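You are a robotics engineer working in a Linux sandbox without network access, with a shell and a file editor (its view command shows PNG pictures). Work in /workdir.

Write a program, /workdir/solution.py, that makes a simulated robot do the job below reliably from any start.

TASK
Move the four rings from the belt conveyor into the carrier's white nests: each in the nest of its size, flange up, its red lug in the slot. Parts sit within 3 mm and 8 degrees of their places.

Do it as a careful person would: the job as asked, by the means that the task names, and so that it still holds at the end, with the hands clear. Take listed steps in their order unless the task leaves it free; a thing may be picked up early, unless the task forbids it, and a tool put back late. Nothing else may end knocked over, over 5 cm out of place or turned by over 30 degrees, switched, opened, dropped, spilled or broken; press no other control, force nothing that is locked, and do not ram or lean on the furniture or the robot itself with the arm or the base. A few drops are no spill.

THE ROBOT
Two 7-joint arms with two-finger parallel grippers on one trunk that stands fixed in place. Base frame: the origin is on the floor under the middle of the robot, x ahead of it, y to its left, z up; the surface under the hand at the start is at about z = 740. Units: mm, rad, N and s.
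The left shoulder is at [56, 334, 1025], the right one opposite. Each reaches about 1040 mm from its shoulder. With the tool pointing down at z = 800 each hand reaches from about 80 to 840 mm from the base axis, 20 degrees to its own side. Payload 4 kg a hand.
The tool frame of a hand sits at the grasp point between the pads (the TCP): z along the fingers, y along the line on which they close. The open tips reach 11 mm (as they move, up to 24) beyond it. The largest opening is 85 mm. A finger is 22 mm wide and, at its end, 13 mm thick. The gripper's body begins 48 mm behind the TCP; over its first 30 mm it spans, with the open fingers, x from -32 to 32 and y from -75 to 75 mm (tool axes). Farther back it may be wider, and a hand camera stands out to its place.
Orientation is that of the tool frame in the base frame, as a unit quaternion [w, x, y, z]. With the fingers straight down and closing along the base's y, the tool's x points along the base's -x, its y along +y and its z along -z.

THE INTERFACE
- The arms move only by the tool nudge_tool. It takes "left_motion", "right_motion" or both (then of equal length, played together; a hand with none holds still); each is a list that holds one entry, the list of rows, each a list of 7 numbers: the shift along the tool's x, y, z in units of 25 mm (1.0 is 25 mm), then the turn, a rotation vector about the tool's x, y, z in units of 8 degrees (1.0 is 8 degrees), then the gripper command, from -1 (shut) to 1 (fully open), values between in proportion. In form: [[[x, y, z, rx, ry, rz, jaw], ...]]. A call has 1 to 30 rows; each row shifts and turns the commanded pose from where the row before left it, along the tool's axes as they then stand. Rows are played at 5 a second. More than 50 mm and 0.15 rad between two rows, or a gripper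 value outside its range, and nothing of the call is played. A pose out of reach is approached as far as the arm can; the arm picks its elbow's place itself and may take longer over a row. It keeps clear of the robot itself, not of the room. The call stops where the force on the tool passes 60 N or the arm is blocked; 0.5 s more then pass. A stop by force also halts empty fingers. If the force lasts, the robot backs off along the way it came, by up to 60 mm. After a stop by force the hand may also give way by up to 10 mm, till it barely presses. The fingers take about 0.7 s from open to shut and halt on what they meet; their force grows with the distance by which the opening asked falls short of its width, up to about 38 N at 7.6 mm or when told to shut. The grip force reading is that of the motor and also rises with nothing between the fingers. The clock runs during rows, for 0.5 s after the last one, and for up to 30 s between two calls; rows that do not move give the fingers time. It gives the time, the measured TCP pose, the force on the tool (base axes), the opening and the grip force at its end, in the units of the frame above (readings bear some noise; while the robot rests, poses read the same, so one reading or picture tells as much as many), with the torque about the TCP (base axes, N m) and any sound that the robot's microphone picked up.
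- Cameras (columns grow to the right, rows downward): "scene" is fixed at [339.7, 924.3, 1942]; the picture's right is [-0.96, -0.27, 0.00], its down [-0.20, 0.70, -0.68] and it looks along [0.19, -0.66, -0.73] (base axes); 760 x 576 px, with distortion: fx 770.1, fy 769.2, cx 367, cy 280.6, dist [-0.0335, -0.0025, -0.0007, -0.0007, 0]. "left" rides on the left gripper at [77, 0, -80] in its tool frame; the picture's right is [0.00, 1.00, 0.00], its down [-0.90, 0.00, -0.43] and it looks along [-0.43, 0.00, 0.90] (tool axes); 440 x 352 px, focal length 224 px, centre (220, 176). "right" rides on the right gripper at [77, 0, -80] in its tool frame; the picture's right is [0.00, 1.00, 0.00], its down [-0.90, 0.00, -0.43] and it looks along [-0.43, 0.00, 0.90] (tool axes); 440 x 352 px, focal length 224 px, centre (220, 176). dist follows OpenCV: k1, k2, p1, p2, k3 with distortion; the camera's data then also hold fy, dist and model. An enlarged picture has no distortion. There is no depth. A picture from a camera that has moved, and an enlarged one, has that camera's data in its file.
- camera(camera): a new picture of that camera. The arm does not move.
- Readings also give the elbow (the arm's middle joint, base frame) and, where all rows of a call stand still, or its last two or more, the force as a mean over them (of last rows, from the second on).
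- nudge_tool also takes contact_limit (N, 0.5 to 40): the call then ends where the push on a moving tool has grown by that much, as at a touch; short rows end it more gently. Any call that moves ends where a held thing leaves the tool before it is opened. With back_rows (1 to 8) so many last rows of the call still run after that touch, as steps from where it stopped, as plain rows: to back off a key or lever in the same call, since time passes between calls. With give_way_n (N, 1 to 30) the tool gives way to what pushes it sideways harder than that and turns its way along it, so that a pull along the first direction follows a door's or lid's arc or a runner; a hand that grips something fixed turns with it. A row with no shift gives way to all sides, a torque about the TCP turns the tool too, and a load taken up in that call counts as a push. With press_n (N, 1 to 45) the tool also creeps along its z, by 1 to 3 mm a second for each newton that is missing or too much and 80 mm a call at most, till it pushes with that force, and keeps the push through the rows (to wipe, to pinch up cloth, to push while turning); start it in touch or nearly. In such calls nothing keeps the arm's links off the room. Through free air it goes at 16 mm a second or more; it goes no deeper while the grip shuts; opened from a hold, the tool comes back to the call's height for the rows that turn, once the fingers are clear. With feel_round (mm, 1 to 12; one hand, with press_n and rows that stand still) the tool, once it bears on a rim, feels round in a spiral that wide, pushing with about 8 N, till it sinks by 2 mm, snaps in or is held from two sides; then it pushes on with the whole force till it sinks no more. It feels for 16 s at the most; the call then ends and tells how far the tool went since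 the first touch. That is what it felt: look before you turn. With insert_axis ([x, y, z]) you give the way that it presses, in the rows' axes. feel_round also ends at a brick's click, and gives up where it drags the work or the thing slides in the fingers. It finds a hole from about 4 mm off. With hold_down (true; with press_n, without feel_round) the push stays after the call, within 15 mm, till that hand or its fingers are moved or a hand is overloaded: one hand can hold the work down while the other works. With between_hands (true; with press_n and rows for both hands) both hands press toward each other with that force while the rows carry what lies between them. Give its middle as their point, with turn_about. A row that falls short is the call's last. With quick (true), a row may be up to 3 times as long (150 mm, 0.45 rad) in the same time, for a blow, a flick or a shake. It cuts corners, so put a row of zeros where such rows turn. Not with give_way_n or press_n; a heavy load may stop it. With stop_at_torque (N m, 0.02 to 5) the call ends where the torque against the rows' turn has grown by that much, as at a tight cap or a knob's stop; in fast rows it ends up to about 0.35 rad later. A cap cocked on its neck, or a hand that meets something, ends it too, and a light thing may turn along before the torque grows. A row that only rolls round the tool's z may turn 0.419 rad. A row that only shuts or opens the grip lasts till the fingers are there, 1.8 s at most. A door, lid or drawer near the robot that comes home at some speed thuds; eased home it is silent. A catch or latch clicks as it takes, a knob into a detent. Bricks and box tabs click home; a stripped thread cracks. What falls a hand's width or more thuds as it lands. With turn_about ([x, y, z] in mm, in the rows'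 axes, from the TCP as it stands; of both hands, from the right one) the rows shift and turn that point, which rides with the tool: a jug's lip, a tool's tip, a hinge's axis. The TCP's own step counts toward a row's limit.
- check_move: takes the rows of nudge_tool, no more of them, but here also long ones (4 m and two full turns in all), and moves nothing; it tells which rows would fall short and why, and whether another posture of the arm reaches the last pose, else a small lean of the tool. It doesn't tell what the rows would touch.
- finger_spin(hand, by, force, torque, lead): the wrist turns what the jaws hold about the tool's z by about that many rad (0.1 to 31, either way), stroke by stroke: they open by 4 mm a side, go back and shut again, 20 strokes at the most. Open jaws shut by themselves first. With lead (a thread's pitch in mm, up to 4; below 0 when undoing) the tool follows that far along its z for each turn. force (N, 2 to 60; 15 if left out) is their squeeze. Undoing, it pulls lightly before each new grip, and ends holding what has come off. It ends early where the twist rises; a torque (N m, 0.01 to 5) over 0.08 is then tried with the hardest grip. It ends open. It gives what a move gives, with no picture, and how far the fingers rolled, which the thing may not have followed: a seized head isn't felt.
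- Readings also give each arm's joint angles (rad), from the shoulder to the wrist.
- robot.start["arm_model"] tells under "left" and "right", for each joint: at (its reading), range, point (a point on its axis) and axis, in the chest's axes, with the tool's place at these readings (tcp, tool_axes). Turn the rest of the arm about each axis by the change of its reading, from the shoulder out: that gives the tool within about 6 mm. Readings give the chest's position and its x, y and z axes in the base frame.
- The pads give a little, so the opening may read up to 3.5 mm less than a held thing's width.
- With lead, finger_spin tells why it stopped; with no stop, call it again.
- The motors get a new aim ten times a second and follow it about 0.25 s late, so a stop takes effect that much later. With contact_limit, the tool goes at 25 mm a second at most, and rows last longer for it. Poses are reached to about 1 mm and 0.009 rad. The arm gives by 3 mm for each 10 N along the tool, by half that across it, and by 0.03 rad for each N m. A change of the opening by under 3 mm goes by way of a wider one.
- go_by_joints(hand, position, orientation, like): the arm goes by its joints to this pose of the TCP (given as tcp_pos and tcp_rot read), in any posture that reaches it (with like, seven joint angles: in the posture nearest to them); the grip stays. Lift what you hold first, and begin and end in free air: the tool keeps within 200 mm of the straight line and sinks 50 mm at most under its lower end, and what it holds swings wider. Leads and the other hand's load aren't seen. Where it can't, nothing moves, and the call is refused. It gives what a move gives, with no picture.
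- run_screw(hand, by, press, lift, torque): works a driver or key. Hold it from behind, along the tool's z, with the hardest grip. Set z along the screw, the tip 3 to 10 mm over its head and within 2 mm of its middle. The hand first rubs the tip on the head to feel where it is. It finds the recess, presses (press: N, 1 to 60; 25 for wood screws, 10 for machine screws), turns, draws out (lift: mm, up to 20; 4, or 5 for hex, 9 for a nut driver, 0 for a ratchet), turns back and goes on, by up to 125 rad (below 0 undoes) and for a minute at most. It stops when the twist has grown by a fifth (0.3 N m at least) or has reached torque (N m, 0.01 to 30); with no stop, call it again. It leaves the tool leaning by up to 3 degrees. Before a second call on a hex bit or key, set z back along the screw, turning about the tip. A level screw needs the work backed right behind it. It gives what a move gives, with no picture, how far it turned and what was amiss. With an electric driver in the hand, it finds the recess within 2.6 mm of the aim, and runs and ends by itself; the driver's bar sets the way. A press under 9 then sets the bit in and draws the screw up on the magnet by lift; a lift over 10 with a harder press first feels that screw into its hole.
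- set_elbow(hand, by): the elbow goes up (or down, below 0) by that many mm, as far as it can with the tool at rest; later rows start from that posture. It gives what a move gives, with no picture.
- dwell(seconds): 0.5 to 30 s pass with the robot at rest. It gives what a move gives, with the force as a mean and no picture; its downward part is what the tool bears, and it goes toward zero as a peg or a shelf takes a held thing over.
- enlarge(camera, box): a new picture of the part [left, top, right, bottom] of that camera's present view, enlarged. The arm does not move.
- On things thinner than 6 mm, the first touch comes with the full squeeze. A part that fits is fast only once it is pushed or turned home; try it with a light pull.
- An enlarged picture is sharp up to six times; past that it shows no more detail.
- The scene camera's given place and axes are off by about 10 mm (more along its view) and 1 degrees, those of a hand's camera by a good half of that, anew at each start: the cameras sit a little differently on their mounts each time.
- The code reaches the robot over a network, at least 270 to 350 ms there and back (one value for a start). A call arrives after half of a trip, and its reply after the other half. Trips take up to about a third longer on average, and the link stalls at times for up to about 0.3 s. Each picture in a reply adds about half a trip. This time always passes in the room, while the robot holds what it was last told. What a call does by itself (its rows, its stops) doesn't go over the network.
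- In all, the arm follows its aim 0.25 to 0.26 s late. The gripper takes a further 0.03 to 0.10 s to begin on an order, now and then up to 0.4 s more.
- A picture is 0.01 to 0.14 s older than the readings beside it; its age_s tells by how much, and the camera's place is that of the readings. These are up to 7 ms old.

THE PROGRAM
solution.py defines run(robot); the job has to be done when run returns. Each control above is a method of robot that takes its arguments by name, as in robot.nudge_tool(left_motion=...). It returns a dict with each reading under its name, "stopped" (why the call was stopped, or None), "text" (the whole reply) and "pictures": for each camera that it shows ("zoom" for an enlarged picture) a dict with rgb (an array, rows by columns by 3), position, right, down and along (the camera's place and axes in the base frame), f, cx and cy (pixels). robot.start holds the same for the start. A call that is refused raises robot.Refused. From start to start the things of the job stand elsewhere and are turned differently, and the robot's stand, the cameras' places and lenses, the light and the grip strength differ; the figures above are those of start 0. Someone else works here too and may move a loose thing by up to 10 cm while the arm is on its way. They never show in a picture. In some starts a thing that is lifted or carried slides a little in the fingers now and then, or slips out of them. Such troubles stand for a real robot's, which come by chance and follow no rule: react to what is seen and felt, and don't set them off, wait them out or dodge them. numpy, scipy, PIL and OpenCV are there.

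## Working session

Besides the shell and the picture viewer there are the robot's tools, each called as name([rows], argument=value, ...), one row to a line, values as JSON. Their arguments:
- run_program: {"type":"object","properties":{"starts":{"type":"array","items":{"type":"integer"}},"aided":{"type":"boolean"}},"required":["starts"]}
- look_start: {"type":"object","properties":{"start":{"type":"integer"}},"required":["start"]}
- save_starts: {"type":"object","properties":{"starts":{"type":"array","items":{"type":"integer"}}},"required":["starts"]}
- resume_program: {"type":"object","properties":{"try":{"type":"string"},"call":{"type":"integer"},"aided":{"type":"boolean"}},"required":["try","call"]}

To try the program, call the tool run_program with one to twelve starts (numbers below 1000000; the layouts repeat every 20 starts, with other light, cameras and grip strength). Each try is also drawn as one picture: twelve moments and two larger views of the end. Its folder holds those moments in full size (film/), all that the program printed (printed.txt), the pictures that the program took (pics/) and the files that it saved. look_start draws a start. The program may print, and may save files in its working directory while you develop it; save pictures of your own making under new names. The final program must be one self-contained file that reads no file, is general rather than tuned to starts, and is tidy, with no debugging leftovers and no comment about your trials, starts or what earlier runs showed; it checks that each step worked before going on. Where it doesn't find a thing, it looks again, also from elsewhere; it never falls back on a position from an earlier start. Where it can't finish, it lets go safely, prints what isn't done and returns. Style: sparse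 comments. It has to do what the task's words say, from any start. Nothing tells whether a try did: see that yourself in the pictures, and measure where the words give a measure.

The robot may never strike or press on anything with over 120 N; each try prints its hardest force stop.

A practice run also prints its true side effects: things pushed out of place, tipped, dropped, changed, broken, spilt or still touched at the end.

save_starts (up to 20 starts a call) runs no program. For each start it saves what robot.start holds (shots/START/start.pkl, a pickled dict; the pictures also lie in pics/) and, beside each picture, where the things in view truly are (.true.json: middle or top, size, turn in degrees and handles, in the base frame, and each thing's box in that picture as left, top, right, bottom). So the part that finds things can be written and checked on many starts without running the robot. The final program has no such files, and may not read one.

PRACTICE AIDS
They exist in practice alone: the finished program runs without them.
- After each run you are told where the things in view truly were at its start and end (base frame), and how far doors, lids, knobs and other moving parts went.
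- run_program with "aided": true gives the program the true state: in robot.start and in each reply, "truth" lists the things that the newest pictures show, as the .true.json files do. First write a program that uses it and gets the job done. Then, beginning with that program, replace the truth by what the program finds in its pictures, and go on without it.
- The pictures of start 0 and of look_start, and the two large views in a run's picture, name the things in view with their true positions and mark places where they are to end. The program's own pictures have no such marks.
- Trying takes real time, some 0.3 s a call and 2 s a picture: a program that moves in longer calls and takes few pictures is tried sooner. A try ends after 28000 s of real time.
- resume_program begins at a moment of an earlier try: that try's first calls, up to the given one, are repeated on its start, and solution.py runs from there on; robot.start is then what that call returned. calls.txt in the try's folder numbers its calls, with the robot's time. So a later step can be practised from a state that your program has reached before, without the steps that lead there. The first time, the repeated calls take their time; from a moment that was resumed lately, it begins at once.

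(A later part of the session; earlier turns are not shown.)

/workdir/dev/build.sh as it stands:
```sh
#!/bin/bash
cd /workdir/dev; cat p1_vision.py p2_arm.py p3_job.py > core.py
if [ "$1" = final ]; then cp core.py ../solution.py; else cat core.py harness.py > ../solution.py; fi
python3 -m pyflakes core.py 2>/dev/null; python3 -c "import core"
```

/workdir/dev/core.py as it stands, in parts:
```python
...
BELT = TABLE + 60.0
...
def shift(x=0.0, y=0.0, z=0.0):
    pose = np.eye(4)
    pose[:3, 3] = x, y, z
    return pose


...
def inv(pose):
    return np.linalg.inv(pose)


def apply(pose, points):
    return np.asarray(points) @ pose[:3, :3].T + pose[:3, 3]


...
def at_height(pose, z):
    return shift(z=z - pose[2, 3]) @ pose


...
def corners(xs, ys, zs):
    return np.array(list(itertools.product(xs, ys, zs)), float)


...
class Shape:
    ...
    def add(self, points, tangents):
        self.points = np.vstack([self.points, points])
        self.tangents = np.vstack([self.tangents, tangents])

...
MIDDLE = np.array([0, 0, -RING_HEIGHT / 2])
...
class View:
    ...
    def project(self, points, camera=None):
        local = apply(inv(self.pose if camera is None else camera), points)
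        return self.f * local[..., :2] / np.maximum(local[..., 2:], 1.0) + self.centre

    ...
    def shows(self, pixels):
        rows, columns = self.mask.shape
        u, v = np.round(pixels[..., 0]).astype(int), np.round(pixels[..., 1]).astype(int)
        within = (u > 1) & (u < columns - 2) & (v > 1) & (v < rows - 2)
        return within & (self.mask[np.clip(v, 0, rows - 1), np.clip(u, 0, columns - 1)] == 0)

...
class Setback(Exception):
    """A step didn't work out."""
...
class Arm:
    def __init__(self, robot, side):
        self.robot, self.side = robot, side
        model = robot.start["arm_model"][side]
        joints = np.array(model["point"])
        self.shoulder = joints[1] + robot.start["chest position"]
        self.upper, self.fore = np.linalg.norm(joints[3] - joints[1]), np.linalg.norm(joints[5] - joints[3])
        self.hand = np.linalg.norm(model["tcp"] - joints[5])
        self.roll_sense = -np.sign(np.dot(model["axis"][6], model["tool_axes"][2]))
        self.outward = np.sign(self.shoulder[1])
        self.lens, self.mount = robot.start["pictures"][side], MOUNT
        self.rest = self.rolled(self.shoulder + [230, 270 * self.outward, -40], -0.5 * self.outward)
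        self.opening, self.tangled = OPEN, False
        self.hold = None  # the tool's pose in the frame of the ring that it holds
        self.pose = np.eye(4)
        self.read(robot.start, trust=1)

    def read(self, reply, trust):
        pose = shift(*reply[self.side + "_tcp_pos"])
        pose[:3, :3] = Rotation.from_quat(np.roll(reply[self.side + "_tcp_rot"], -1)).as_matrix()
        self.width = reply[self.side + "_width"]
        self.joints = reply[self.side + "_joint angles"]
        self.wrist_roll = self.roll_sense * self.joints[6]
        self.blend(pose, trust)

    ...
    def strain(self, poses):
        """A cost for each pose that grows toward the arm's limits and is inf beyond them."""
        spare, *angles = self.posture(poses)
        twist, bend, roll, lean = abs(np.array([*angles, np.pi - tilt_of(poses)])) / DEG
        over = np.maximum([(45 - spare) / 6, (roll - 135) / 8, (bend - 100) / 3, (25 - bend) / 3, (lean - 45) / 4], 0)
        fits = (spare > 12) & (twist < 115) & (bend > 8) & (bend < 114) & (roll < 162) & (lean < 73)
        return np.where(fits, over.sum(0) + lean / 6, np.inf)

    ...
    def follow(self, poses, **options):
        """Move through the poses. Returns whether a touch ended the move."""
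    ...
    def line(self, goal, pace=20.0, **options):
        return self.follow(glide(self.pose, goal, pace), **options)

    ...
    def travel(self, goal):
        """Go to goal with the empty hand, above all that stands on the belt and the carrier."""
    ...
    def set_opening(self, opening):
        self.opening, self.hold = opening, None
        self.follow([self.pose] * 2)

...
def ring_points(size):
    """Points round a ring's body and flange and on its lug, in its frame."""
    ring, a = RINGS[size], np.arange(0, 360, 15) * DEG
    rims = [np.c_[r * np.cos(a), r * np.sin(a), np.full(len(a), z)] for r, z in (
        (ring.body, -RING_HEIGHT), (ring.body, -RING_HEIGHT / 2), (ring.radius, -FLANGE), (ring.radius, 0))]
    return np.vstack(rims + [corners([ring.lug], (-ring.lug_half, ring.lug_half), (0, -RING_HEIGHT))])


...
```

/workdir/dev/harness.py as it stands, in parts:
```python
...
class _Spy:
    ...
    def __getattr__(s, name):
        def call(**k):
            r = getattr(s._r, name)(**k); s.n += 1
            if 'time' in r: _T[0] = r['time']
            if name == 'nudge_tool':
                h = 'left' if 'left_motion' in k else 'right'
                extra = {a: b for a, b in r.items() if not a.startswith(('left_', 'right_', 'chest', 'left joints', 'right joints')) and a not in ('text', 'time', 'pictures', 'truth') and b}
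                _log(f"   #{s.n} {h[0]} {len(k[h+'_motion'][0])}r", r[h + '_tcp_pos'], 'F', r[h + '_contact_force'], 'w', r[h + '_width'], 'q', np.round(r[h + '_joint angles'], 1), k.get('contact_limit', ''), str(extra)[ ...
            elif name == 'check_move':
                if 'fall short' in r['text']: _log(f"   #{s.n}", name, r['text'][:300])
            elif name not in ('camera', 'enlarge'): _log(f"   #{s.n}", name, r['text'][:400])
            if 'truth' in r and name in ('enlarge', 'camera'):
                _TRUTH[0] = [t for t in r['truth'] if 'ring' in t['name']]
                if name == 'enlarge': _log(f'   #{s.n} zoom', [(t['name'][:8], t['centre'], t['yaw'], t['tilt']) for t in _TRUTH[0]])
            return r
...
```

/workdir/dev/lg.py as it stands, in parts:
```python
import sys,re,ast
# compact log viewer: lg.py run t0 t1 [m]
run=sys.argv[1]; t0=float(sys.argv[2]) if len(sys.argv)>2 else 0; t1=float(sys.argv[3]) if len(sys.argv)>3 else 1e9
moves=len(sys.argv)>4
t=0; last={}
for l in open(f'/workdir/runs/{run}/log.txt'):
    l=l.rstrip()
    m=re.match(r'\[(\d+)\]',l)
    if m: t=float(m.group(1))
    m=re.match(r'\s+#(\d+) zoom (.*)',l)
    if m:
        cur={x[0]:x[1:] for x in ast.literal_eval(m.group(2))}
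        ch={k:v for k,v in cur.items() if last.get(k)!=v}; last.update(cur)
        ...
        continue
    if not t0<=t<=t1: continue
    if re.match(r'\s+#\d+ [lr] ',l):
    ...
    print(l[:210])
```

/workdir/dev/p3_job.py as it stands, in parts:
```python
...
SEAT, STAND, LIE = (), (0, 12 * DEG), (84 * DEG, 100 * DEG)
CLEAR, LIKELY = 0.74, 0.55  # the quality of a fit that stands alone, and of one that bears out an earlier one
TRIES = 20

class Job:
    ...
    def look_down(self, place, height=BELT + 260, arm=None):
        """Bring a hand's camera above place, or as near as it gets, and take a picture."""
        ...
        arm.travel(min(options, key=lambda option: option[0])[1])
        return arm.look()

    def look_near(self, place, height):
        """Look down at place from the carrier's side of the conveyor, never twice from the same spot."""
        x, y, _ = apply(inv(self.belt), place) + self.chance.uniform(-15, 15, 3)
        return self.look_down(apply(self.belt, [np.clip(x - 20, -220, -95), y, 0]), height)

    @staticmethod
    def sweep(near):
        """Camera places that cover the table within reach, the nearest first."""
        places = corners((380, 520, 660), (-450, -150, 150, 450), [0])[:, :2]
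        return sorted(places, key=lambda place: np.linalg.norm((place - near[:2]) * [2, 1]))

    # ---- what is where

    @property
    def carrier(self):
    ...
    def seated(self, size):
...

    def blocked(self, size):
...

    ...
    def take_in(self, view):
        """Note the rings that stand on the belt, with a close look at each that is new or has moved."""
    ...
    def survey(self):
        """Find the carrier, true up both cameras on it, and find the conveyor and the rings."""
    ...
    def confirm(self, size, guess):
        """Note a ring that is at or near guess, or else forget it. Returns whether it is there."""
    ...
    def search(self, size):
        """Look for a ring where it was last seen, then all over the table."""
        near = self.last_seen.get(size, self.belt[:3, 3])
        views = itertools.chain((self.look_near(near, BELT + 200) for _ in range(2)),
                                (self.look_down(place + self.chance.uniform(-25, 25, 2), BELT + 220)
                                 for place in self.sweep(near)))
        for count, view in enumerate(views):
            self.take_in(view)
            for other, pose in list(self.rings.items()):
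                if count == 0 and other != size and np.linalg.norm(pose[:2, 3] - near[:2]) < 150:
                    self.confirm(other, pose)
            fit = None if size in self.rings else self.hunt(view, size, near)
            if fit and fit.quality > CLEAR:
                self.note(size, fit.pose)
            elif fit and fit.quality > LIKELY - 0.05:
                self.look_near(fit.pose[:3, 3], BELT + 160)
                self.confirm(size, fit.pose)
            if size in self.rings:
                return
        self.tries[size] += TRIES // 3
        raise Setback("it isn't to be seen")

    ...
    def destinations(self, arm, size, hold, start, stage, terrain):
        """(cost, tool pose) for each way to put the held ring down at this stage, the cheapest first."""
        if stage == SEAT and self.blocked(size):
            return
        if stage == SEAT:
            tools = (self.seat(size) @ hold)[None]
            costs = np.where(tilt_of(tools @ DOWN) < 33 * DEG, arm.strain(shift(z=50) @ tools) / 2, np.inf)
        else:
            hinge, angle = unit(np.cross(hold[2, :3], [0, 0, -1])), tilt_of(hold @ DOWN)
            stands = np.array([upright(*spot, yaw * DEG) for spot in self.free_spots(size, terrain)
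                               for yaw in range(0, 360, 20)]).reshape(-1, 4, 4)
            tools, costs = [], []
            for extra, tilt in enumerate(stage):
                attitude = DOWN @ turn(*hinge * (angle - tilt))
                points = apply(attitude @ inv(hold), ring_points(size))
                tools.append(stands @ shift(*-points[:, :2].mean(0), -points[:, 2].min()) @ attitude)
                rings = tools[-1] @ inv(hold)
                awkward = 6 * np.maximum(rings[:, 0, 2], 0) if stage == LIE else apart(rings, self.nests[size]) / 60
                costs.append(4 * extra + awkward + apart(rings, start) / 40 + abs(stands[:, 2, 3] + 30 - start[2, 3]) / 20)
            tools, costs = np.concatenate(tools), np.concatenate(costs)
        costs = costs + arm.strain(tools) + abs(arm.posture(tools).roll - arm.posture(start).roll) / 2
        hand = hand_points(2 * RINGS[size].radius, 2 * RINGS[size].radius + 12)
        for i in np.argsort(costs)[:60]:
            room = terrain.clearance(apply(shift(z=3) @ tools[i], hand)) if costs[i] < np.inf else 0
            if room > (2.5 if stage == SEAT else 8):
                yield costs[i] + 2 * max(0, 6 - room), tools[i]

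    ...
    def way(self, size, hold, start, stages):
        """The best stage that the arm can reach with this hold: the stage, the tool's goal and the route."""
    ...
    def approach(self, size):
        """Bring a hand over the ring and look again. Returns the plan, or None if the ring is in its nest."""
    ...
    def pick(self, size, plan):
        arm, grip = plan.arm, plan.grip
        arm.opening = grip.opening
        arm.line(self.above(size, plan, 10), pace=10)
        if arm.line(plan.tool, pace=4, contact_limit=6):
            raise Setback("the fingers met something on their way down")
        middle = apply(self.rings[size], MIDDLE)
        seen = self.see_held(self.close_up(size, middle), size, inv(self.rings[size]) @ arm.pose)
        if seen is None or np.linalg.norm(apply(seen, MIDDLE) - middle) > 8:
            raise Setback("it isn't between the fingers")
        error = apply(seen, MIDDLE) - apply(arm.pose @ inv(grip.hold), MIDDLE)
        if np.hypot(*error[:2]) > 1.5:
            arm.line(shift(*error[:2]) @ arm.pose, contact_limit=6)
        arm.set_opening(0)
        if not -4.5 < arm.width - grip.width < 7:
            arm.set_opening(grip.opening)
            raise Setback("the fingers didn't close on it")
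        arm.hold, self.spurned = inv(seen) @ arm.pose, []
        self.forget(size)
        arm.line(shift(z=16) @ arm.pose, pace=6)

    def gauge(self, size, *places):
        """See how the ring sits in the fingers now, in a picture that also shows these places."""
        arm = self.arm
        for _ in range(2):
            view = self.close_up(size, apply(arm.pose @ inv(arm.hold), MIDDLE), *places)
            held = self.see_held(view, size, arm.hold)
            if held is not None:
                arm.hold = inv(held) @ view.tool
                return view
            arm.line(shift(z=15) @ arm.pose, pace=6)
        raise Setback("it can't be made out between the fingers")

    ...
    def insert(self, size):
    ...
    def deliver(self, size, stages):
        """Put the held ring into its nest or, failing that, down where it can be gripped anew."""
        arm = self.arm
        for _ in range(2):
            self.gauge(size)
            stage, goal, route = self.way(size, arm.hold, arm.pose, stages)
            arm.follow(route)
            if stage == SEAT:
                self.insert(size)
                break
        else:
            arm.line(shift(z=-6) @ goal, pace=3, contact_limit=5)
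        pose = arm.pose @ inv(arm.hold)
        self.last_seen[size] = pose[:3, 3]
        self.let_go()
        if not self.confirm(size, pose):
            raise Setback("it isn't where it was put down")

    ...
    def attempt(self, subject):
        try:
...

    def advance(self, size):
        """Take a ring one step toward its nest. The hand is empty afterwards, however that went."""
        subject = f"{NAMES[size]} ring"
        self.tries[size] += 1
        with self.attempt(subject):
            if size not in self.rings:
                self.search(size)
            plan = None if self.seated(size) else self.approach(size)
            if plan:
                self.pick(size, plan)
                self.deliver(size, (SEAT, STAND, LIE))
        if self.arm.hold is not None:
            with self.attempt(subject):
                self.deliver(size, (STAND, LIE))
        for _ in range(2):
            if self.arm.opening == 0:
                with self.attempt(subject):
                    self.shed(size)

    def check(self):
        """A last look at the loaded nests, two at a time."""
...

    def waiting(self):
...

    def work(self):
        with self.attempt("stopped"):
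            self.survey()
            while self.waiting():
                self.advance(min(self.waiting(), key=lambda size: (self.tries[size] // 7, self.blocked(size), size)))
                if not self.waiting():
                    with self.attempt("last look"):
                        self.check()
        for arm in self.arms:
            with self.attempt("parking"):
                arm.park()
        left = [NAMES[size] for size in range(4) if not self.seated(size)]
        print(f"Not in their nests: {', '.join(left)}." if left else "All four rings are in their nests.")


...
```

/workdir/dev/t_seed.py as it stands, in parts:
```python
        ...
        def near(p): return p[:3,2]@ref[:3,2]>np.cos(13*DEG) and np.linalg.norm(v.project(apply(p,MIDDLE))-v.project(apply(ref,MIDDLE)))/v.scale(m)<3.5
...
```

View /tmp/rv.png

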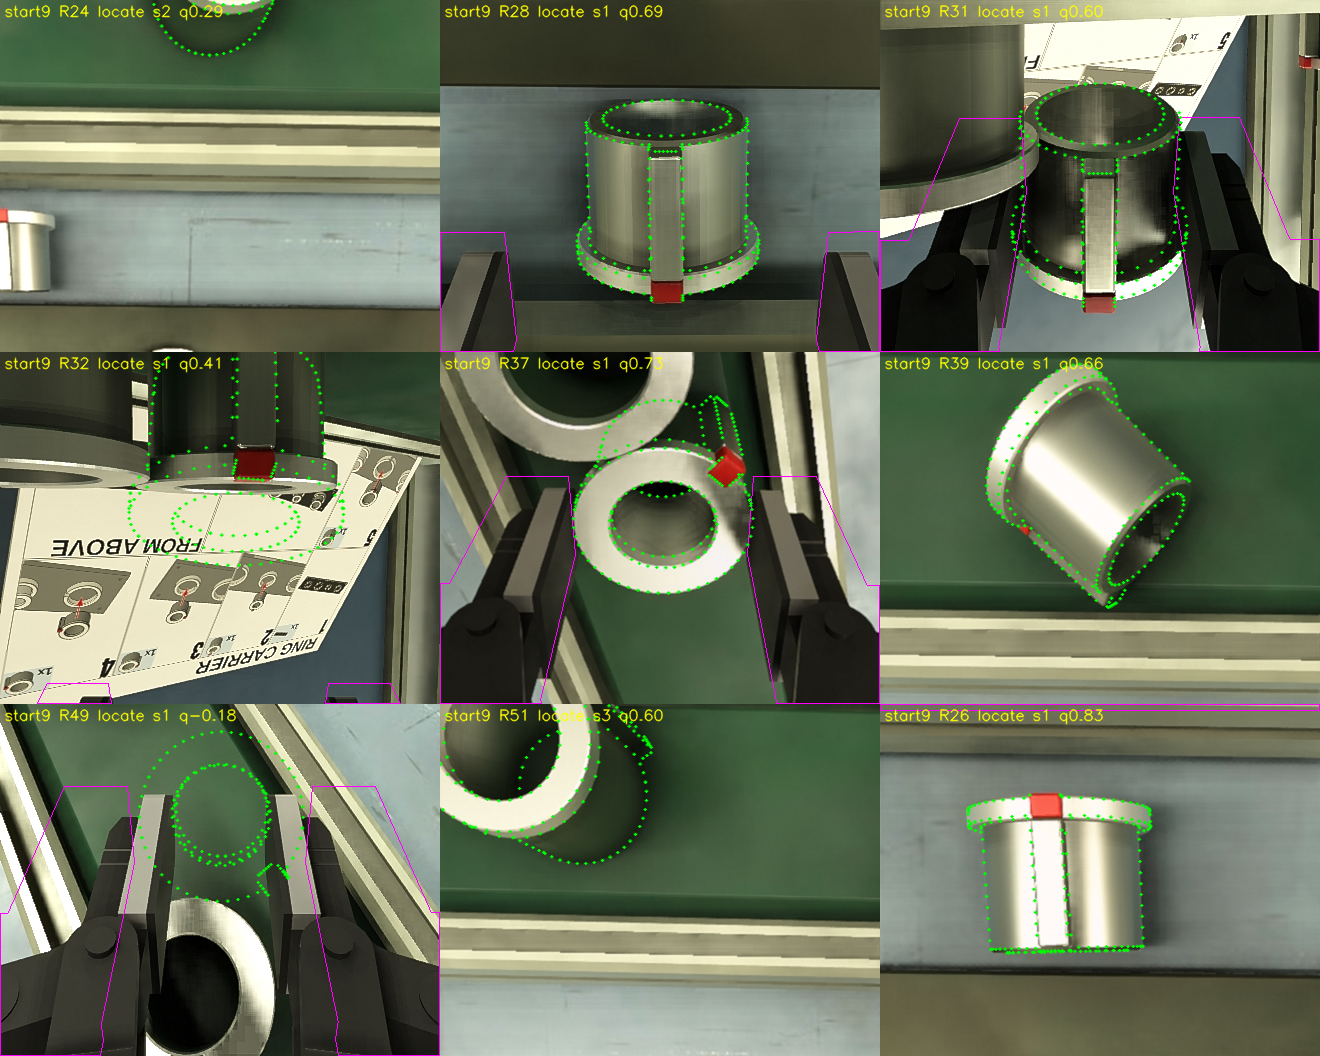

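```bash
cd /workdir/dev && cat > ed.py <<'E'
class Ed:
    def __init__(s, path): s.path = path; s.t = open(path).read()
    def sub(s, a, b):
        assert s.t.count(a) == 1, (s.t.count(a), a)
        s.t = s.t.replace(a, b); return s
    def cut(s, a, b, new):
        i = s.t.index(a); j = s.t.index(b, i) if b else len(s.t)
        s.t = s.t[:i] + new + s.t[j:]; return s
    def __enter__(s): return s
    def __exit__(s, e, *a):
        if e is None: open(s.path, 'w').write(s.t)
E
python3 - <<'E'
from ed import Ed
with Ed('p2_arm.py') as e:
    e.sub("[230, 270 * self.outward, -40]", "[340, 250 * self.outward, -40]")
with Ed('p3_job.py') as e:
    e.sub("TRIES = 20", "TRIES = 30")
    e.cut("    def look_near", "    @staticmethod\n    def sweep", '''    def look_near(self, place, height):
        """Look down at place, past the conveyor's side if it lies low, and never twice from the same spot."""
        x, y, z = apply(inv(self.belt), place) + self.chance.uniform(-12, 12, 3) * [1, 1, 0]
        return self.look_down(apply(self.belt, [min(x - 20, -75) if z < 0 and x < 0 else x - 20, y, 0]), height)

''')
    e.cut("        views = itertools.chain((self.look_near", "            fit = None if size in", '''        beside = apply(self.belt, [-60, apply(inv(self.belt), near)[1], -50])
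        for place in [beside, near] + self.sweep(near):
            view = self.look_near(place, BELT + 240)
            self.take_in(view)
            for other, pose in list(self.rings.items()):
                shown = view.shows(view.project(apply(pose, ring_points(other)))).all()
                if place is beside and other != size and shown and np.linalg.norm(pose[:2, 3] - near[:2]) < 150:
                    self.confirm(other, pose)
''')
    e.sub("        places = corners((380, 520, 660), (-450, -150, 150, 450), [0])[:, :2]\n        return sorted(places, key=lambda place: np.linalg.norm((place - near[:2]) * [2, 1]))",
          "        places = corners((380, 520, 660), (-450, -150, 150, 450), [BELT])\n        return sorted(places, key=lambda place: np.linalg.norm((place[:2] - near[:2]) * [2, 1]))")
    e.sub("costs = costs + arm.strain(tools) + abs(", "costs = costs + arm.strain(tools) - 4 * np.minimum(tools[:, 2, 0], 0)\n        costs += abs(")
    e.sub('''        arm.line(shift(z=16) @ arm.pose, pace=6)
''', '''        arm.line(shift(z=16) @ arm.pose, pace=6)
        depth = apply(inv(arm.hold), MIDDLE)[2]
        self.gauge(size)
        if apply(inv(arm.hold), MIDDLE)[2] > depth + 7:
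            arm.hold = None
            raise Setback("it slides in the fingers")
''')
    e.cut("        for _ in range(2):\n            self.gauge(size)\n            stage, goal", "        pose = arm.pose @ inv(arm.hold)\n        self.last_seen", '''        for last in (False, True):
            stage, goal, route = self.way(size, arm.hold, arm.pose, stages)
            arm.follow(route)
            if stage == SEAT:
                self.insert(size)
                break
            if last:
                arm.line(shift(z=-6) @ goal, pace=3, contact_limit=5)
            else:
                self.gauge(size)
''')
    e.sub('''                self.search(size)
            plan = None if self.seated(size) else self.approach(size)
            if plan:
''', '''                self.search(size)
            elif plan := self.approach(size):
''')
    e.sub('''            with self.attempt(subject):
                self.deliver(size, (STAND, LIE))''', '''            with self.attempt(subject):
                self.gauge(size)
                self.deliver(size, (STAND, LIE))''')
    e.cut("    def work(self)", "        left = [", '''    def rank(self, size):
        """Rings go in order of size, but missing ones are found first, and stubborn or blocked ones wait."""
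        return 3 * self.tries[size] // TRIES, size in self.rings, self.blocked(size), size

    def work(self):
        with self.attempt("stopped"):
            self.survey()
            while self.waiting():
                self.advance(min(self.waiting(), key=self.rank))
                if not self.waiting():
                    with self.attempt("last look"):
                        self.check()
        with self.attempt("moving clear"):
            self.arm.travel(at_height(self.arm.pose, BELT + 220))
''')
open('drop.py', 'w').write('''

# ---- practice only: let go of each ring once somewhere on its way
_dropped = set()
_rng = np.random.default_rng(int(time.time() * 1000) % 100000)
_deliver = Job.deliver
def _dropping(self, size, stages):
    arm = self.arm
    if size in _dropped: return _deliver(self, size, stages)
    _dropped.add(size)
    stage, goal, route = self.way(size, arm.hold, arm.pose, stages)
    n = int(_rng.integers(3, len(route)))
    if n > 20: arm.follow(route[:n - 10]); route = route[n - 10:]; n = 10
    rows = arm.rows(route[:n + 3])
    for r in rows[arm.side + '_motion'][0][n - 1:]: r[6] = 2 * (arm.width + 12) / 85 - 1
    arm.read(arm.robot.nudge_tool(**rows), 1)
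    arm.hold = None
    arm.line(shift(z=30) @ arm.pose) if False else None
    arm.set_opening(min(arm.width, 80)); arm.line(shift(z=40) @ arm.pose)
    self.last_seen[size] = arm.pose[:3, 3] - [0, 0, 40]
    raise Setback("TEST DROP")
Job.deliver = _dropping
''')
open('build.sh', 'w').write('''#!/bin/bash
cd /workdir/dev; cat p1_vision.py p2_arm.py p3_job.py > core.py
if [ "$1" = final ]; then cp core.py ../solution.py; elif [ "$1" = drop ]; then cat core.py harness.py drop.py > ../solution.py; else cat core.py harness.py > ../solution.py; fi
python3 -m pyflakes core.py 2>/dev/null; python3 -c "import core"
''')
with Ed('harness.py') as e:
    e.sub("name, r['text'][:400])", "name, r.get('time'), r.get('stopped'))")
E
./build.sh drop && python3 t_plan.py | tail -3; python3 --version
```

```text
17 r c0 l0 st0 n26 z859 | l c1 l0 st0 n38 z858 | l c0 l0 st0 n28 z857 | l c0 l0 st0 n41 z856 1.1s
18 r c0 l0 st0 n36 z859 | r c0 l0 st0 n35 z858 | l c0 l0 st0 n19 z873 | r c1 l0 st0 n23 z856 1.0s
19 r c0 l0 st0 n36 z859 | l c1 l0 st0 n33 z858 | l c0 l0 st0 n25 z857 | l c0 l0 st0 n26 z856 1.1s
Python 3.13.15
```

run_program(starts=[14,15,16,17,18,19], aided=true)

```text
start 14: the program ran to its end; ended at 386 s after 190 calls; force stops 0; side effects: none; picture: runs/013_start14/film.png
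truly, at the start (base frame, mm): smallest lugged ring middle [631.0, -375.0, 817.0], turned -28.0 degrees; small lugged ring middle [611.0, 259.0, 817.0], turned -104.0 degrees; large lugged ring middle [636.0, -219.0, 817.0], turned -173.0 degrees; largest lugged ring middle [619.0, -54.0, 817.0], turned -52.0 degrees; nest carrier middle [455.0, -50.0, 751.0], turned -90.0 degrees; leaflet middle [841.0, 87.0, 873.0], turned -83.0 degrees; two-way radio middle [880.0, -250.0, 832.0], turned -80.0 degrees
truly, at the end (base frame, mm): smallest lugged ring middle [601.0, -408.0, 817.0], turned -97.0 degrees; small lugged ring middle [455.0, -199.0, 769.0], turned 90.0 degrees; large lugged ring middle [455.0, 99.0, 769.0], turned -90.0 degrees; largest lugged ring middle [454.0, -100.0, 769.0], turned 180.0 degrees; nest carrier middle [455.0, -50.0, 751.0], turned -90.0 degrees
[71] smallest ring: TEST DROP
[93] smallest ring: no grip reaches it
[93] smallest ring: no grip reaches it
[93] smallest ring: no grip reaches it
[93] smallest ring: no grip reaches it
[93] smallest ring: no grip reaches it
[93] smallest ring: no grip reaches it
[93] smallest ring: no grip reaches it
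[93] smallest ring: no grip reaches it
[134] small ring: TEST DROP
[217] large ring: TEST DROP
[293] largest ring: TEST DROP
[338] smallest ring: no grip reaches it
[338] smallest ring: no grip reaches it
[338] smallest ring: no grip reaches it
[338] smallest ring: no grip reaches it
[338] smallest ring: no grip reaches it
[338] smallest ring: no grip reaches it
[338] smallest ring: no grip reaches it
[338] smallest ring: no grip reaches it
[338] smallest ring: no grip reaches it
[338] smallest ring: no grip reaches it
[338] smallest ring: no grip reaches it
[338] smallest ring: no grip reaches it
[338] smallest ring: no grip reaches it
[338] smallest ring: no grip reaches it
[338] smallest ring: no grip reaches it
[338] smallest ring: no grip reaches it
[338] smallest ring: no grip reaches it
[338] smallest ring: no grip reaches it
[338] smallest ring: no grip reaches it
[338] smallest ring: no grip reaches it
[386] Not in their nests: smallest.

start 15: the program ran to its end; ended at 700 s after 342 calls; force stops 0; side effects: none; picture: runs/013_start15/film.png
truly, at the start (base frame, mm): smallest lugged ring middle [551.0, -382.0, 817.0], turned 160.0 degrees; small lugged ring middle [570.0, 100.0, 817.0], turned -168.0 degrees; large lugged ring middle [555.0, -148.0, 817.0], turned -150.0 degrees; largest lugged ring middle [579.0, -33.0, 817.0], turned 148.0 degrees; leaflet middle [782.0, 181.0, 873.0], turned -93.0 degrees; nest carrier middle [405.0, -50.0, 751.0], turned -90.0 degrees; two-way radio middle [830.0, -250.0, 832.0], turned -80.0 degrees
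truly, at the end (base frame, mm): smallest lugged ring middle [406.0, 1.0, 769.0], turned 0.0 degrees; small lugged ring middle [405.0, -198.0, 769.0], turned 89.0 degrees; large lugged ring middle [406.0, 98.0, 769.0], turned -90.0 degrees; largest lugged ring middle [403.0, -100.0, 769.0], turned 180.0 degrees; nest carrier middle [405.0, -50.0, 751.0], turned -90.0 degrees
[92] smallest ring: TEST DROP
[137] smallest ring: it is no longer where it was
[183] smallest ring: the right hand doesn't get there
[294] small ring: TEST DROP
[369] small ring: it isn't where it was put down
[460] large ring: TEST DROP
[537] largest ring: TEST DROP
[566] largest ring: it isn't between the fingers
[589] largest ring: it isn't between the fingers
[699] All four rings are in their nests.

start 16: the program ran to its end; ended at 497 s after 272 calls; force stops 0; side effects: none; picture: runs/013_start16/film.png
truly, at the start (base frame, mm): smallest lugged ring middle [671.0, -266.0, 817.0], turned 88.0 degrees; small lugged ring middle [662.0, 136.0, 817.0], turned 52.0 degrees; large lugged ring middle [684.0, -85.0, 817.0], turned 130.0 degrees; largest lugged ring middle [666.0, 39.0, 817.0], turned 109.0 degrees; nest carrier middle [505.0, -50.0, 751.0], turned -90.0 degrees
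truly, at the end (base frame, mm): smallest lugged ring middle [507.0, 0.0, 769.0], turned -1.0 degrees; small lugged ring middle [505.0, -198.0, 769.0], turned 90.0 degrees; large lugged ring middle [505.0, 98.0, 769.0], turned -90.0 degrees; largest lugged ring middle [503.0, -100.0, 769.0], turned -179.0 degrees; nest carrier middle [505.0, -50.0, 751.0], turned -90.0 degrees
[70] smallest ring: TEST DROP
[220] small ring: TEST DROP
[291] large ring: TEST DROP
[363] largest ring: TEST DROP
[424] largest ring: it slipped out of the fingers
[497] All four rings are in their nests.

start 17: the program ran to its end; ended at 691 s after 333 calls; force stops 0; side effects: none; picture: runs/013_start17/film.png
truly, at the start (base frame, mm): smallest lugged ring middle [626.0, -115.0, 817.0], turned 103.0 degrees; small lugged ring middle [610.0, 339.0, 817.0], turned -33.0 degrees; large lugged ring middle [622.0, 8.0, 817.0], turned 107.0 degrees; largest lugged ring middle [629.0, 161.0, 817.0], turned 119.0 degrees; nest carrier middle [455.0, 0.0, 751.0], turned -90.0 degrees; leaflet middle [831.0, 264.0, 873.0], turned -104.0 degrees
truly, at the end (base frame, mm): smallest lugged ring middle [456.0, 50.0, 769.0], turned -1.0 degrees; small lugged ring middle [455.0, -148.0, 769.0], turned 90.0 degrees; large lugged ring middle [455.0, 148.0, 769.0], turned -91.0 degrees; largest lugged ring middle [454.0, -51.0, 769.0], turned 180.0 degrees; nest carrier middle [455.0, 0.0, 751.0], turned -90.0 degrees
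[75] smallest ring: TEST DROP
[99] smallest ring: it is no longer where it was
[121] smallest ring: it is no longer where it was
[305] small ring: TEST DROP
[365] small ring: it isn't where it was put down
[433] large ring: TEST DROP
[489] large ring: it is no longer where it was
[631] largest ring: TEST DROP
[691] All four rings are in their nests.

start 18: the program ran to its end; ended at 439 s after 238 calls; force stops 0; side effects: none; picture: runs/013_start18/film.png
truly, at the start (base frame, mm): smallest lugged ring middle [577.0, -315.0, 817.0], turned 83.0 degrees; small lugged ring middle [569.0, 107.0, 817.0], turned -85.0 degrees; large lugged ring middle [571.0, -63.0, 817.0], turned -48.0 degrees; largest lugged ring middle [569.0, 31.0, 817.0], turned 110.0 degrees; leaflet middle [764.0, 65.0, 873.0], turned -97.0 degrees; nest carrier middle [405.0, -50.0, 751.0], turned -90.0 degrees; two-way radio middle [830.0, -250.0, 832.0], turned -80.0 degrees
truly, at the end (base frame, mm): smallest lugged ring middle [407.0, 0.0, 769.0], turned 0.0 degrees; small lugged ring middle [405.0, -198.0, 769.0], turned 90.0 degrees; large lugged ring middle [405.0, 98.0, 769.0], turned -90.0 degrees; largest lugged ring middle [403.0, -101.0, 769.0], turned 180.0 degrees; nest carrier middle [405.0, -50.0, 751.0], turned -90.0 degrees
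[77] smallest ring: TEST DROP
[150] small ring: TEST DROP
[274] large ring: TEST DROP
[377] largest ring: TEST DROP
[439] All four rings are in their nests.

start 19: the program ran to its end; ended at 412 s after 245 calls; force stops 0; side effects: none; picture: runs/013_start19/film.png
truly, at the start (base frame, mm): smallest lugged ring middle [558.0, -234.0, 817.0], turned 75.0 degrees; small lugged ring middle [559.0, 322.0, 817.0], turned 98.0 degrees; large lugged ring middle [554.0, -90.0, 817.0], turned 48.0 degrees; largest lugged ring middle [570.0, 71.0, 817.0], turned -1.0 degrees; nest carrier middle [405.0, 50.0, 751.0], turned -90.0 degrees; leaflet middle [810.0, 256.0, 873.0], turned -85.0 degrees
truly, at the end (base frame, mm): smallest lugged ring middle [406.0, 100.0, 769.0], turned 0.0 degrees; small lugged ring middle [405.0, -99.0, 769.0], turned 90.0 degrees; large lugged ring middle [405.0, 198.0, 769.0], turned -90.0 degrees; largest lugged ring middle [403.0, 0.0, 769.0], turned -180.0 degrees; nest carrier middle [405.0, 50.0, 751.0], turned -90.0 degrees
[66] smallest ring: TEST DROP
[191] small ring: TEST DROP
[259] large ring: TEST DROP
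[338] largest ring: TEST DROP
[412] All four rings are in their nests.
```

```bash
cd /workdir/dev; python3 lg.py 013_start14 45 93 | cut -c1-190 | head -24; echo; python3 lg.py 013_start15 92 200 m | cut -c1-220 | head -50
```

```text
[48] spot_rings R10 -> {0:q0.83(628.7,-375.2,832.3 yaw -29.2 tilt 0.3)c[ 628.8 -375.2 815.3], 2:q0.63(636.7,-218.9,833.4 yaw -172.7 tilt 0.4)c[ 636.8 -219. 816.4]}
[52] spot_belt R11 -> ((617.5,-41.3,800.0 yaw -0.2 tilt 0.0), 380.00)
[52] spot_barrier R12 -> -359.08
[52] advance... ['0']
[52] plan -> right cost 0.0 w38.0 o54 hold(0.0,0.0,3.5 yaw 0.0 tilt 180.0) tool(628.7,-375.2,837.5 yaw -29.2 tilt 180.0)
[56] locate R13 -> q0.88(629.3,-375.1,833.4 yaw -28.3 tilt 0.3)c[ 629.2 -375. 816.4]
[56] confirm -> True
[56] plan -> right cost 0.0 w38.0 o54 hold(0.0,0.0,3.5 yaw 0.0 tilt 180.0) tool(629.6,-375.2,837.5 yaw -28.2 tilt 180.0)
[56] way -> ((), (455.1,-1.1,789.5 yaw -0.1 tilt 180.0), [34 items])
[56] pick... ['0', '
[61] locate R14 -> q1.00(629.0,-374.9,832.1 yaw -28.2 tilt 0.7)c[ 628.8 -374.8 815.1]
   #35 T smallest[632, -377, 832]y-28t0
[65] locate R15 -> q0.93(629.8,-376.5,847.9 yaw -28.0 tilt 0.6)c[ 629.7 -376.4 830.9]
[65] way -> ((), (454.8,-1.0,791.9 yaw -0.4 tilt 179.4), [41 items])
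>>> smallest ring: TEST DROP
[71] advance... ['0']
[71] search... ['0']
   #42 T smallest[601, -408, 817]y-97t84
[74] spot_rings R16 -> {}
[74] locate R17 -> q0.83(637.5,-220.1,831.8 yaw -172.8 tilt 0.4)c[ 637.6 -220. 814.8]
[74] confirm -> True
[74] locate R18 -> q0.68(583.6,-406.6,818.8 yaw -131.0 tilt 83.7)c[ 600.5 -407.7 816.9]
[74] locate R19 -> None
[74] locate R20 -> None

[92] advance... ['0']
[92] search... ['0']
 #49 r 8r [448.4, -210.7, 940.2] F [0.4, -0.4, -0.1] w 85.1 q [ 0.4 0.2 -0. 2.1 0.3 0.5 -0.6]
   #51 T smallest[403, -304, 760]y-90t90
[95] locate R21 -> q0.49(407.5,-283.8,747.1 yaw 109.8 tilt 105.8)c[ 408.8 -300.2 751.7]
[95] locate R22 -> q0.46(414.0,-279.6,769.0 yaw -144.4 tilt 92.9)c[ 415.5 -296.5 769.9]
[95] locate R23 -> q0.61(446.1,-261.2,766.3 yaw -35.2 tilt 81.4)c[ 446. -244.4 763.8]
[95] locate R24 -> q0.12(268.3,-155.2,763.2 yaw 92.6 tilt 90.6)c[ 272.6 -138.8 763.4]
[95] locate R25 -> q0.16(281.0,-174.8,745.4 yaw -172.9 tilt 130.1)c[ 268.4 -171.6 756.4]
[95] hunt R26 -> q0.61(446.1,-261.2,766.3 yaw -35.2 tilt 81.4)c[ 446. -244.4 763.8]
 #56 r 4r [332.6, -252.9, 877.8] F [-1.5, -0.7, -0.9] w 85.1 q [ 0.2 0.2 -0.1 2.3 0. 0.7 -0.3]
[112] locate R27 -> q0.23(440.0,-262.5,771.5 yaw 13.6 tilt 89.6)c[ 440. -245.5 771.4]
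[112] confirm -> False
 #59 r 3r [343.5, -202.2, 938.9] F [-0.1, -0.1, 1.2] w 85.1 q [ 0.5 -0. -0.1 2.3 0.4 0.6 -0.9]
[116] locate R28 -> q0.65(403.4,-321.2,761.1 yaw -99.1 tilt 90.3)c[ 403.2 -304.2 761.2]
[116] locate R29 -> q0.31(290.8,-194.0,768.0 yaw 137.3 tilt 101.2)c[ 274.1 -193.9 771.3]
[116] locate R30 -> q0.59(403.5,-321.3,761.1 yaw -98.8 tilt 90.3)c[ 403.4 -304.3 761.2]
[116] hunt R31 -> q0.65(403.4,-321.2,761.1 yaw -99.1 tilt 90.3)c[ 403.2 -304.2 761.2]
 #64 r 4r [315.7, -315.6, 880.4] F [-0.1, -0.4, -0.4] w 85.1 q [ 0. 0.2 -0. 2.3 -0. 0.6 -0. ]
[130] locate R32 -> q0.60(403.2,-321.9,761.8 yaw 119.1 tilt 88.1)c[ 403.1 -304.9 761.3]
[130] confirm -> True
[130] advance... ['0']
[130] plan -> right cost 10.3 w38.0 o54 hold(11.5,-6.6,3.9 yaw -30.0 tilt 114.0) tool(403.6,-325.3,775.2 yaw 90.2 tilt 157.9)
 #67 r 17r [405.4, -326.0, 823.1] F [0.2, 0.3, 0.1] w 54.4 q [-0.6 0.6 -0.4 2.1 -0.2 0.7 2. ]
   #69 T smallest[335, -325, 757]y-172t84
[137] locate R33 -> q0.00(403.2,-321.9,761.8 yaw 119.1 tilt 88.1)c[ 403.1 -304.9 761.3]
[137] confirm -> False
>>> smallest ring: it is no longer where it was
[137] advance... ['0']
[137] search... ['0']
 #70 r 19r [449.1, -332.6, 938.4] F [-0.6, -0.9, -0.3] w 85.3 q [-0. 0.1 -0. 2.2 -0. 0.5 0. ]
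[144] locate R34 -> q0.60(337.2,-340.0,747.9 yaw 172.4 tilt 87.7)c[ 337. -323. 747.2]
[144] locate R35 -> q0.56(367.9,-323.7,769.2 yaw -142.6 tilt 108.5)c[ 351.7 -323.8 774.6]
[144] locate R36 -> q0.62(466.9,-248.7,775.7 yaw -130.2 tilt 96.4)c[ 450. -248.7 777.6]
[144] locate R37 -> q0.24(581.0,-419.6,841.9 yaw 74.7 tilt 67.5)c[ 580.9 -403.9 835.4]
[144] locate R38 -> q0.46(361.3,-248.0,780.0 yaw -100.1 tilt 64.7)c[ 376.7 -247.9 772.7]
[144] hunt R39 -> q0.60(337.2,-340.0,747.9 yaw 172.4 tilt 87.7)c[ 337. -323. 747.2]
 #77 r 6r [220.3, -332.3, 895.2] F [-0.2, 1.4, 0.6] w 85.3 q [-0. 0. -0. 2.4 0. 0.8 0. ]
[161] locate R40 -> q0.17(339.0,-341.6,752.7 yaw -175.9 tilt 88.5)c[ 338.1 -324.7 752.3]
[161] confirm -> False
 #80 r 3r [315.4, -325.7, 946.3] F [-0.1, -0.7, -0.5] w 85.3 q [-0. -0.1 -0. 2.3 0. 0.7 -0. ]
[165] locate R41 -> q0.43(367.1,-265.6,762.0 yaw 74.1 tilt 100.1)c[ 367.3 -248.9 765. ]
[165] locate R42 -> q0.68(337.0,-341.1,763.5 yaw -35.3 tilt 82.5)c[ 335.8 -324.3 761.3]
[165] locate R43 -> q0.44(440.0,-265.2,760.4 yaw 117.7 tilt 97.8)c[ 439.4 -248.3 762.7]
[165] locate R44 -> q0.36(240.7,-287.1,759.8 yaw 49.0 tilt 63.6)c[ 255.9 -286.5 752.3]
[165] locate R45 -> q0.25(285.8,-158.3,767.9 yaw 138.4 tilt 95.1)c[ 268.9 -159.1 769.4]
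[165] hunt R46 -> q0.68(337.0,-341.1,763.5 yaw -35.3 tilt 82.5)c[ 335.8 -324.3 761.3]
 #87 r 5r [291.6, -331.2, 913.3] F [-0.2, -1.3, 0.5] w 85.3 q [-0.2 -0.1 -0.1 2.5 -0.1 0.5 0.1] {'right hand out of reach, approached as far as the arm can': 'row 2 (row 2: joint 4 at its end (1 is at the shoul
 #88 r 5r [290.6, -331.1, 915.6] F [-0.3, 0.4, -0.6] w 85.3 q [-0.5 -0.2 -0.4 2.5 -0.2 0.5 0.2] {'right hand out of reach, approached as far as the arm can': 'row 2 (row 2: joint 4 at its end (1 is at the shoul
 #89 r 5r [288.3, -328.3, 913.5] F [0.0, -0.2, 0.8] w 85.3 q [-0.5 -0.2 -0.5 2.5 -0.2 0.5 0.2] {'right hand out of reach, approached as far as the arm can': 'row 2 (row 2: joint 4 at its end (1 is at the should
```

```bash
cd /workdir/dev && python3 rv.py 013_start15 26 21 23 28 32 33 34 36 40 013_start14 18 19 22; python3 lg.py 013_start14 74 93 | cut -c1-190 | sed -n 8,16p
```

```text
[74] locate R22 -> q0.57(583.0,-406.0,821.3 yaw -70.5 tilt 81.3)c[ 599.7 -407.1 818.8]
[74] hunt R23 -> q0.68(583.6,-406.6,818.8 yaw -131.0 tilt 83.7)c[ 600.5 -407.7 816.9]
[93] locate R24 -> q0.70(584.8,-406.9,819.5 yaw -136.9 tilt 83.2)c[ 601.7 -407.8 817.5]
[93] confirm -> True
[93] advance... ['0']
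>>> smallest ring: no grip reaches it
[93] advance... ['0']
>>> smallest ring: no grip reaches it
[93] advance... ['0']
```

View /tmp/rv.png

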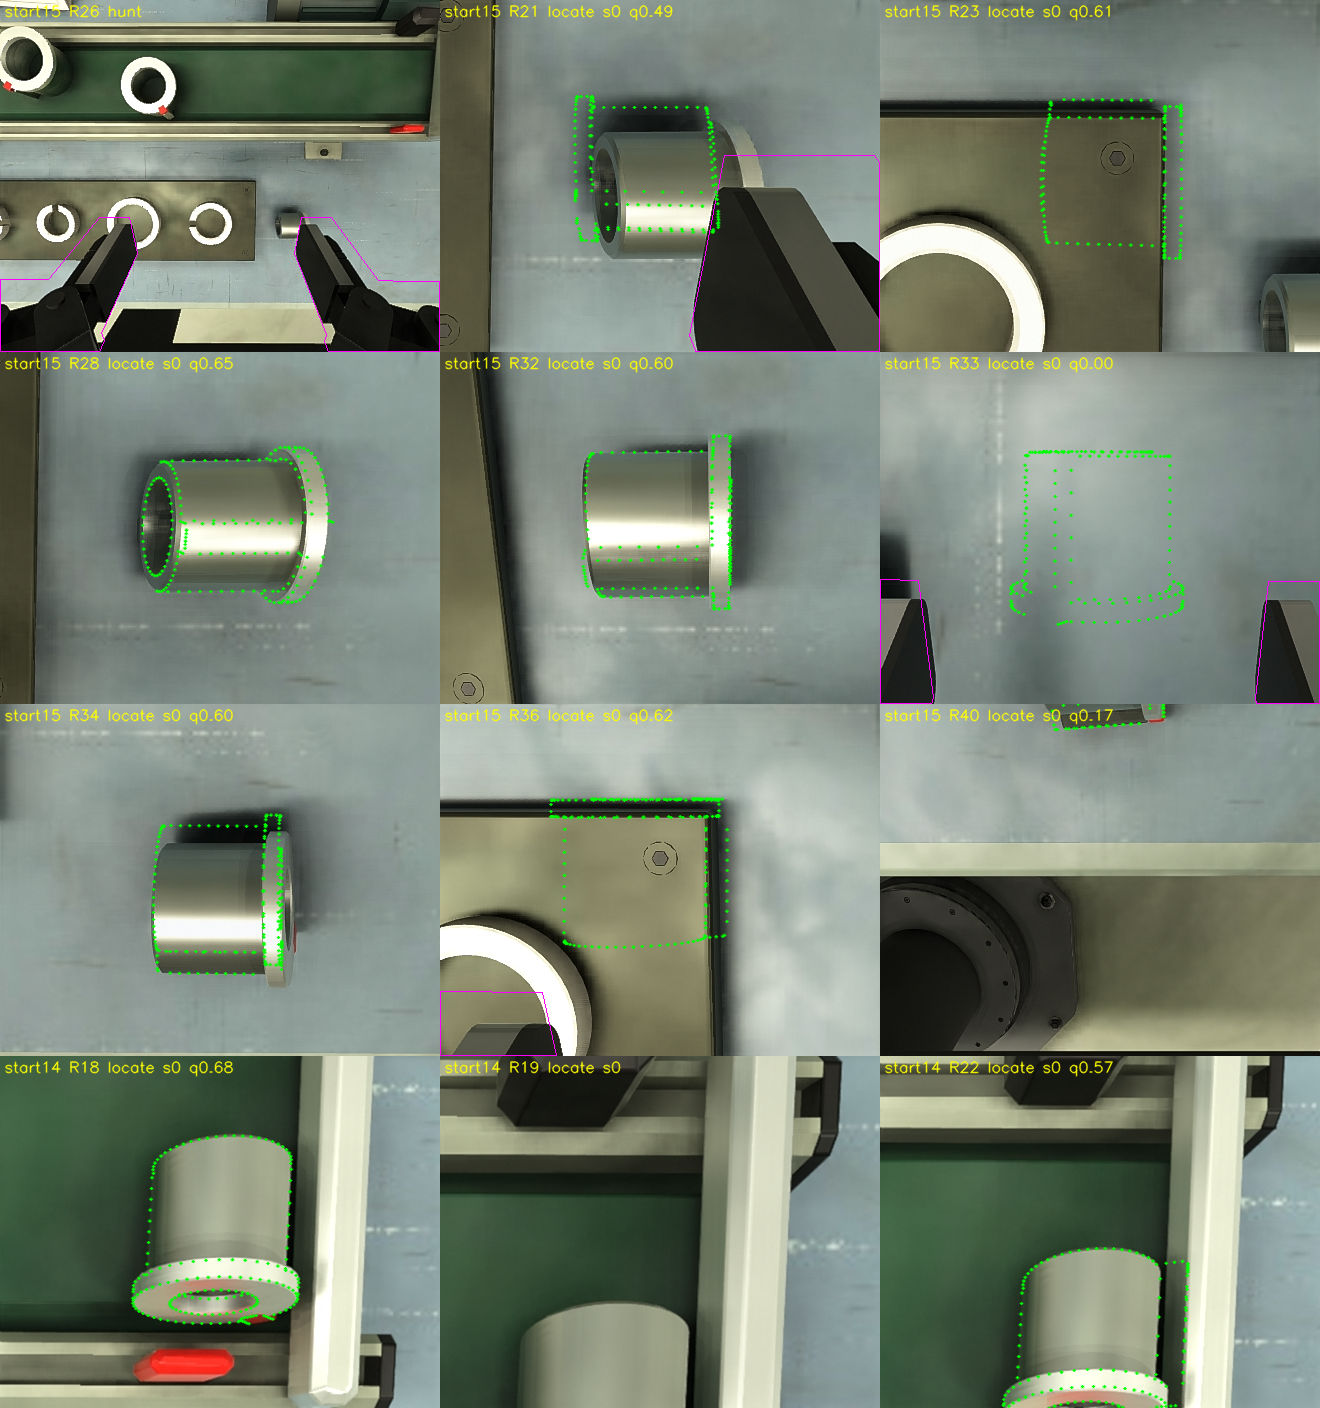

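```bash
cd /workdir/dev && f() { python3 lg.py $1 $2 $3 | grep -v "advance\.\.\.\|confirm ->\|search\.\.\.\| way \|pick\.\.\." | cut -c1-150; echo; }; f 013_start15 360 369; f 013_start15 552 612; f 013_start17 76 150 | grep -v "q0\.[0-4]\|None"; f 013_start17 358 365; f 013_start17 470 500
```

```text
[369] locate R80 -> q0.28(578.0,47.9,823.9 yaw -0.6 tilt 84.2)c[565.3 59.2 822.2]
>>> small ring: it isn't where it was put down

[558] locate R111 -> q0.77(494.4,-37.6,765.3 yaw 82.1 tilt 83.5)c[477.8 -40.5 763.4]
[558] plan -> left cost 21.1 w50.0 o77 hold(-3.2,12.1,-17.3 yaw -75.0 tilt 102.0) tool(475.9,-40.2,775.8 yaw 9.4 tilt 173.8)
[566] locate R112 -> q0.46(496.4,-37.2,765.9 yaw 80.1 tilt 83.5)c[479.7 -39.9 764. ]
>>> largest ring: it isn't between the fingers
[566] plan -> right cost 24.3 w50.0 o77 hold(-4.3,15.9,-16.5 yaw -75.0 tilt 102.0) tool(476.3,-39.9,779.8 yaw 9.4 tilt 173.8)
[581] locate R113 -> q0.75(494.3,-37.2,769.5 yaw 81.0 tilt 83.3)c[477.6 -39.9 767.5]
[581] plan -> right cost 24.3 w50.0 o77 hold(-4.3,15.9,-16.5 yaw -75.0 tilt 102.0) tool(476.1,-39.2,783.9 yaw 8.7 tilt 173.8)
[589] locate R114 -> q0.51(495.9,-37.8,768.3 yaw -60.2 tilt 83.4)c[479.2 -40.6 766.3]
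>>> largest ring: it isn't between the fingers
[589] plan -> left cost 26.1 w50.0 o77 hold(-3.2,12.1,-17.3 yaw 105.0 tilt 102.0) tool(475.8,-39.5,779.9 yaw -171.3 tilt 173.8)
[605] locate R115 -> q0.67(495.1,-36.4,765.2 yaw 80.4 tilt 84.3)c[478.4 -39.2 763.5]
[605] plan -> left cost 29.3 w50.0 o77 hold(-4.3,15.9,-16.5 yaw 105.0 tilt 102.0) tool(477.0,-38.2,779.8 yaw -171.1 tilt 172.5)

[84] locate R19 -> q0.77(532.9,0.7,750.8 yaw 33.0 tilt 97.0)c[535.1 -16. 752.9]
[84] hunt R20 -> q0.77(532.9,0.7,750.8 yaw 33.0 tilt 97.0)c[535.1 -16. 752.9]
[84] plan -> right cost 13.4 w34.0 o50 hold(4.9,-18.3,-17.0 yaw 15.0 tilt 90.0) tool(531.4,-14.2,771.4 yaw 8.1 tilt 167.3)
[99] locate R21 -> q0.61(515.7,-38.5,765.1 yaw 28.5 tilt 64.1)c[531. -38.4 757.7]
>>> smallest ring: it is no longer where it was
[111] locate R22 -> q1.00(622.6,5.5,833.9 yaw 105.9 tilt 0.4)c[622.7 5.5 816.9]
[111] locate R23 -> q0.90(556.1,-16.8,756.8 yaw 61.0 tilt 84.5)c[539.4 -19.2 755.2]
[111] hunt R24 -> q0.90(556.1,-16.8,756.8 yaw 61.0 tilt 84.5)c[539.4 -19.2 755.2]
[111] plan -> left cost 15.5 w32.0 o52 hold(-13.2,13.2,-24.0 yaw 135.0 tilt 78.0) tool(531.1,-23.0,772.9 yaw 7.8 tilt 160.9)
[121] locate R25 -> q0.52(512.7,-17.8,759.9 yaw -31.5 tilt 67.8)c[528.5 -17.7 753.5]
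>>> smallest ring: it is no longer where it was
[135] locate R26 -> q0.94(622.0,6.2,832.3 yaw 106.0 tilt 0.3)c[622.1 6.3 815.3]
[135] locate R27 -> q0.70(554.4,-12.8,756.4 yaw 163.2 tilt 86.0)c[537.6 -15.2 755.2]
[135] hunt R32 -> q0.70(554.4,-12.8,756.4 yaw 163.2 tilt 86.0)c[537.6 -15.2 755.2]

[365] locate R61 -> q0.00(617.8,-90.0,821.0 yaw 101.4 tilt 99.4)c[ 620.5 -106.6 823.8]
>>> small ring: it isn't where it was put down

[476] locate R85 -> q0.82(599.9,-34.8,824.2 yaw 171.1 tilt 84.7)c[600.8 -17.9 822.6]
[476] plan -> right cost 18.9 w50.0 o72 hold(0.0,-6.4,9.1 yaw -90.0 tilt 150.0) tool(600.0,-43.3,831.4 yaw 83.4 tilt 125.1)
   #229 T large lu[595, -15, 824]y-180t84
[489] locate R86 -> q0.73(589.9,-30.5,825.6 yaw -163.4 tilt 82.7)c[590.4 -13.6 823.4]
>>> large ring: it is no longer where it was
   #232 T large lu[592, -15, 823]y180t84
[496] spot_rings R87 -> {}
[496] locate R88 -> q0.67(599.5,-32.2,820.3 yaw -171.8 tilt 82.2)c[599.9 -15.4 818. ]
   #234 T large lu[596, -15, 824]y180t84
[496] locate R89 -> q0.27(602.6,27.5,837.2 yaw 65.1 tilt 82.8)c[585.7 27.1 835. ]
[496] locate R90 -> q0.41(512.0,167.5,766.2 yaw 63.4 tilt 87.9)c[495. 168. 765.6]
[496] locate R91 -> q0.47(513.1,167.2,766.0 yaw -166.1 tilt 93.0)c[496.1 166.9 766.9]
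[496] locate R92 -> q0.19(316.1,-58.3,767.8 yaw -73.5 tilt 89.7)c[314.4 -41.4 767.8]
[496] hunt R93 -> q0.67(599.5,-32.2,820.3 yaw -171.8 tilt 82.2)c[599.9 -15.4 818. ]
   #240 T large lu[592, -15, 823]y180t84
```

```bash
cd /workdir/dev && python3 rv.py 013_start15 80 112 114 013_start17 19 21 25 23 61 86
```

```text
(no output)
```

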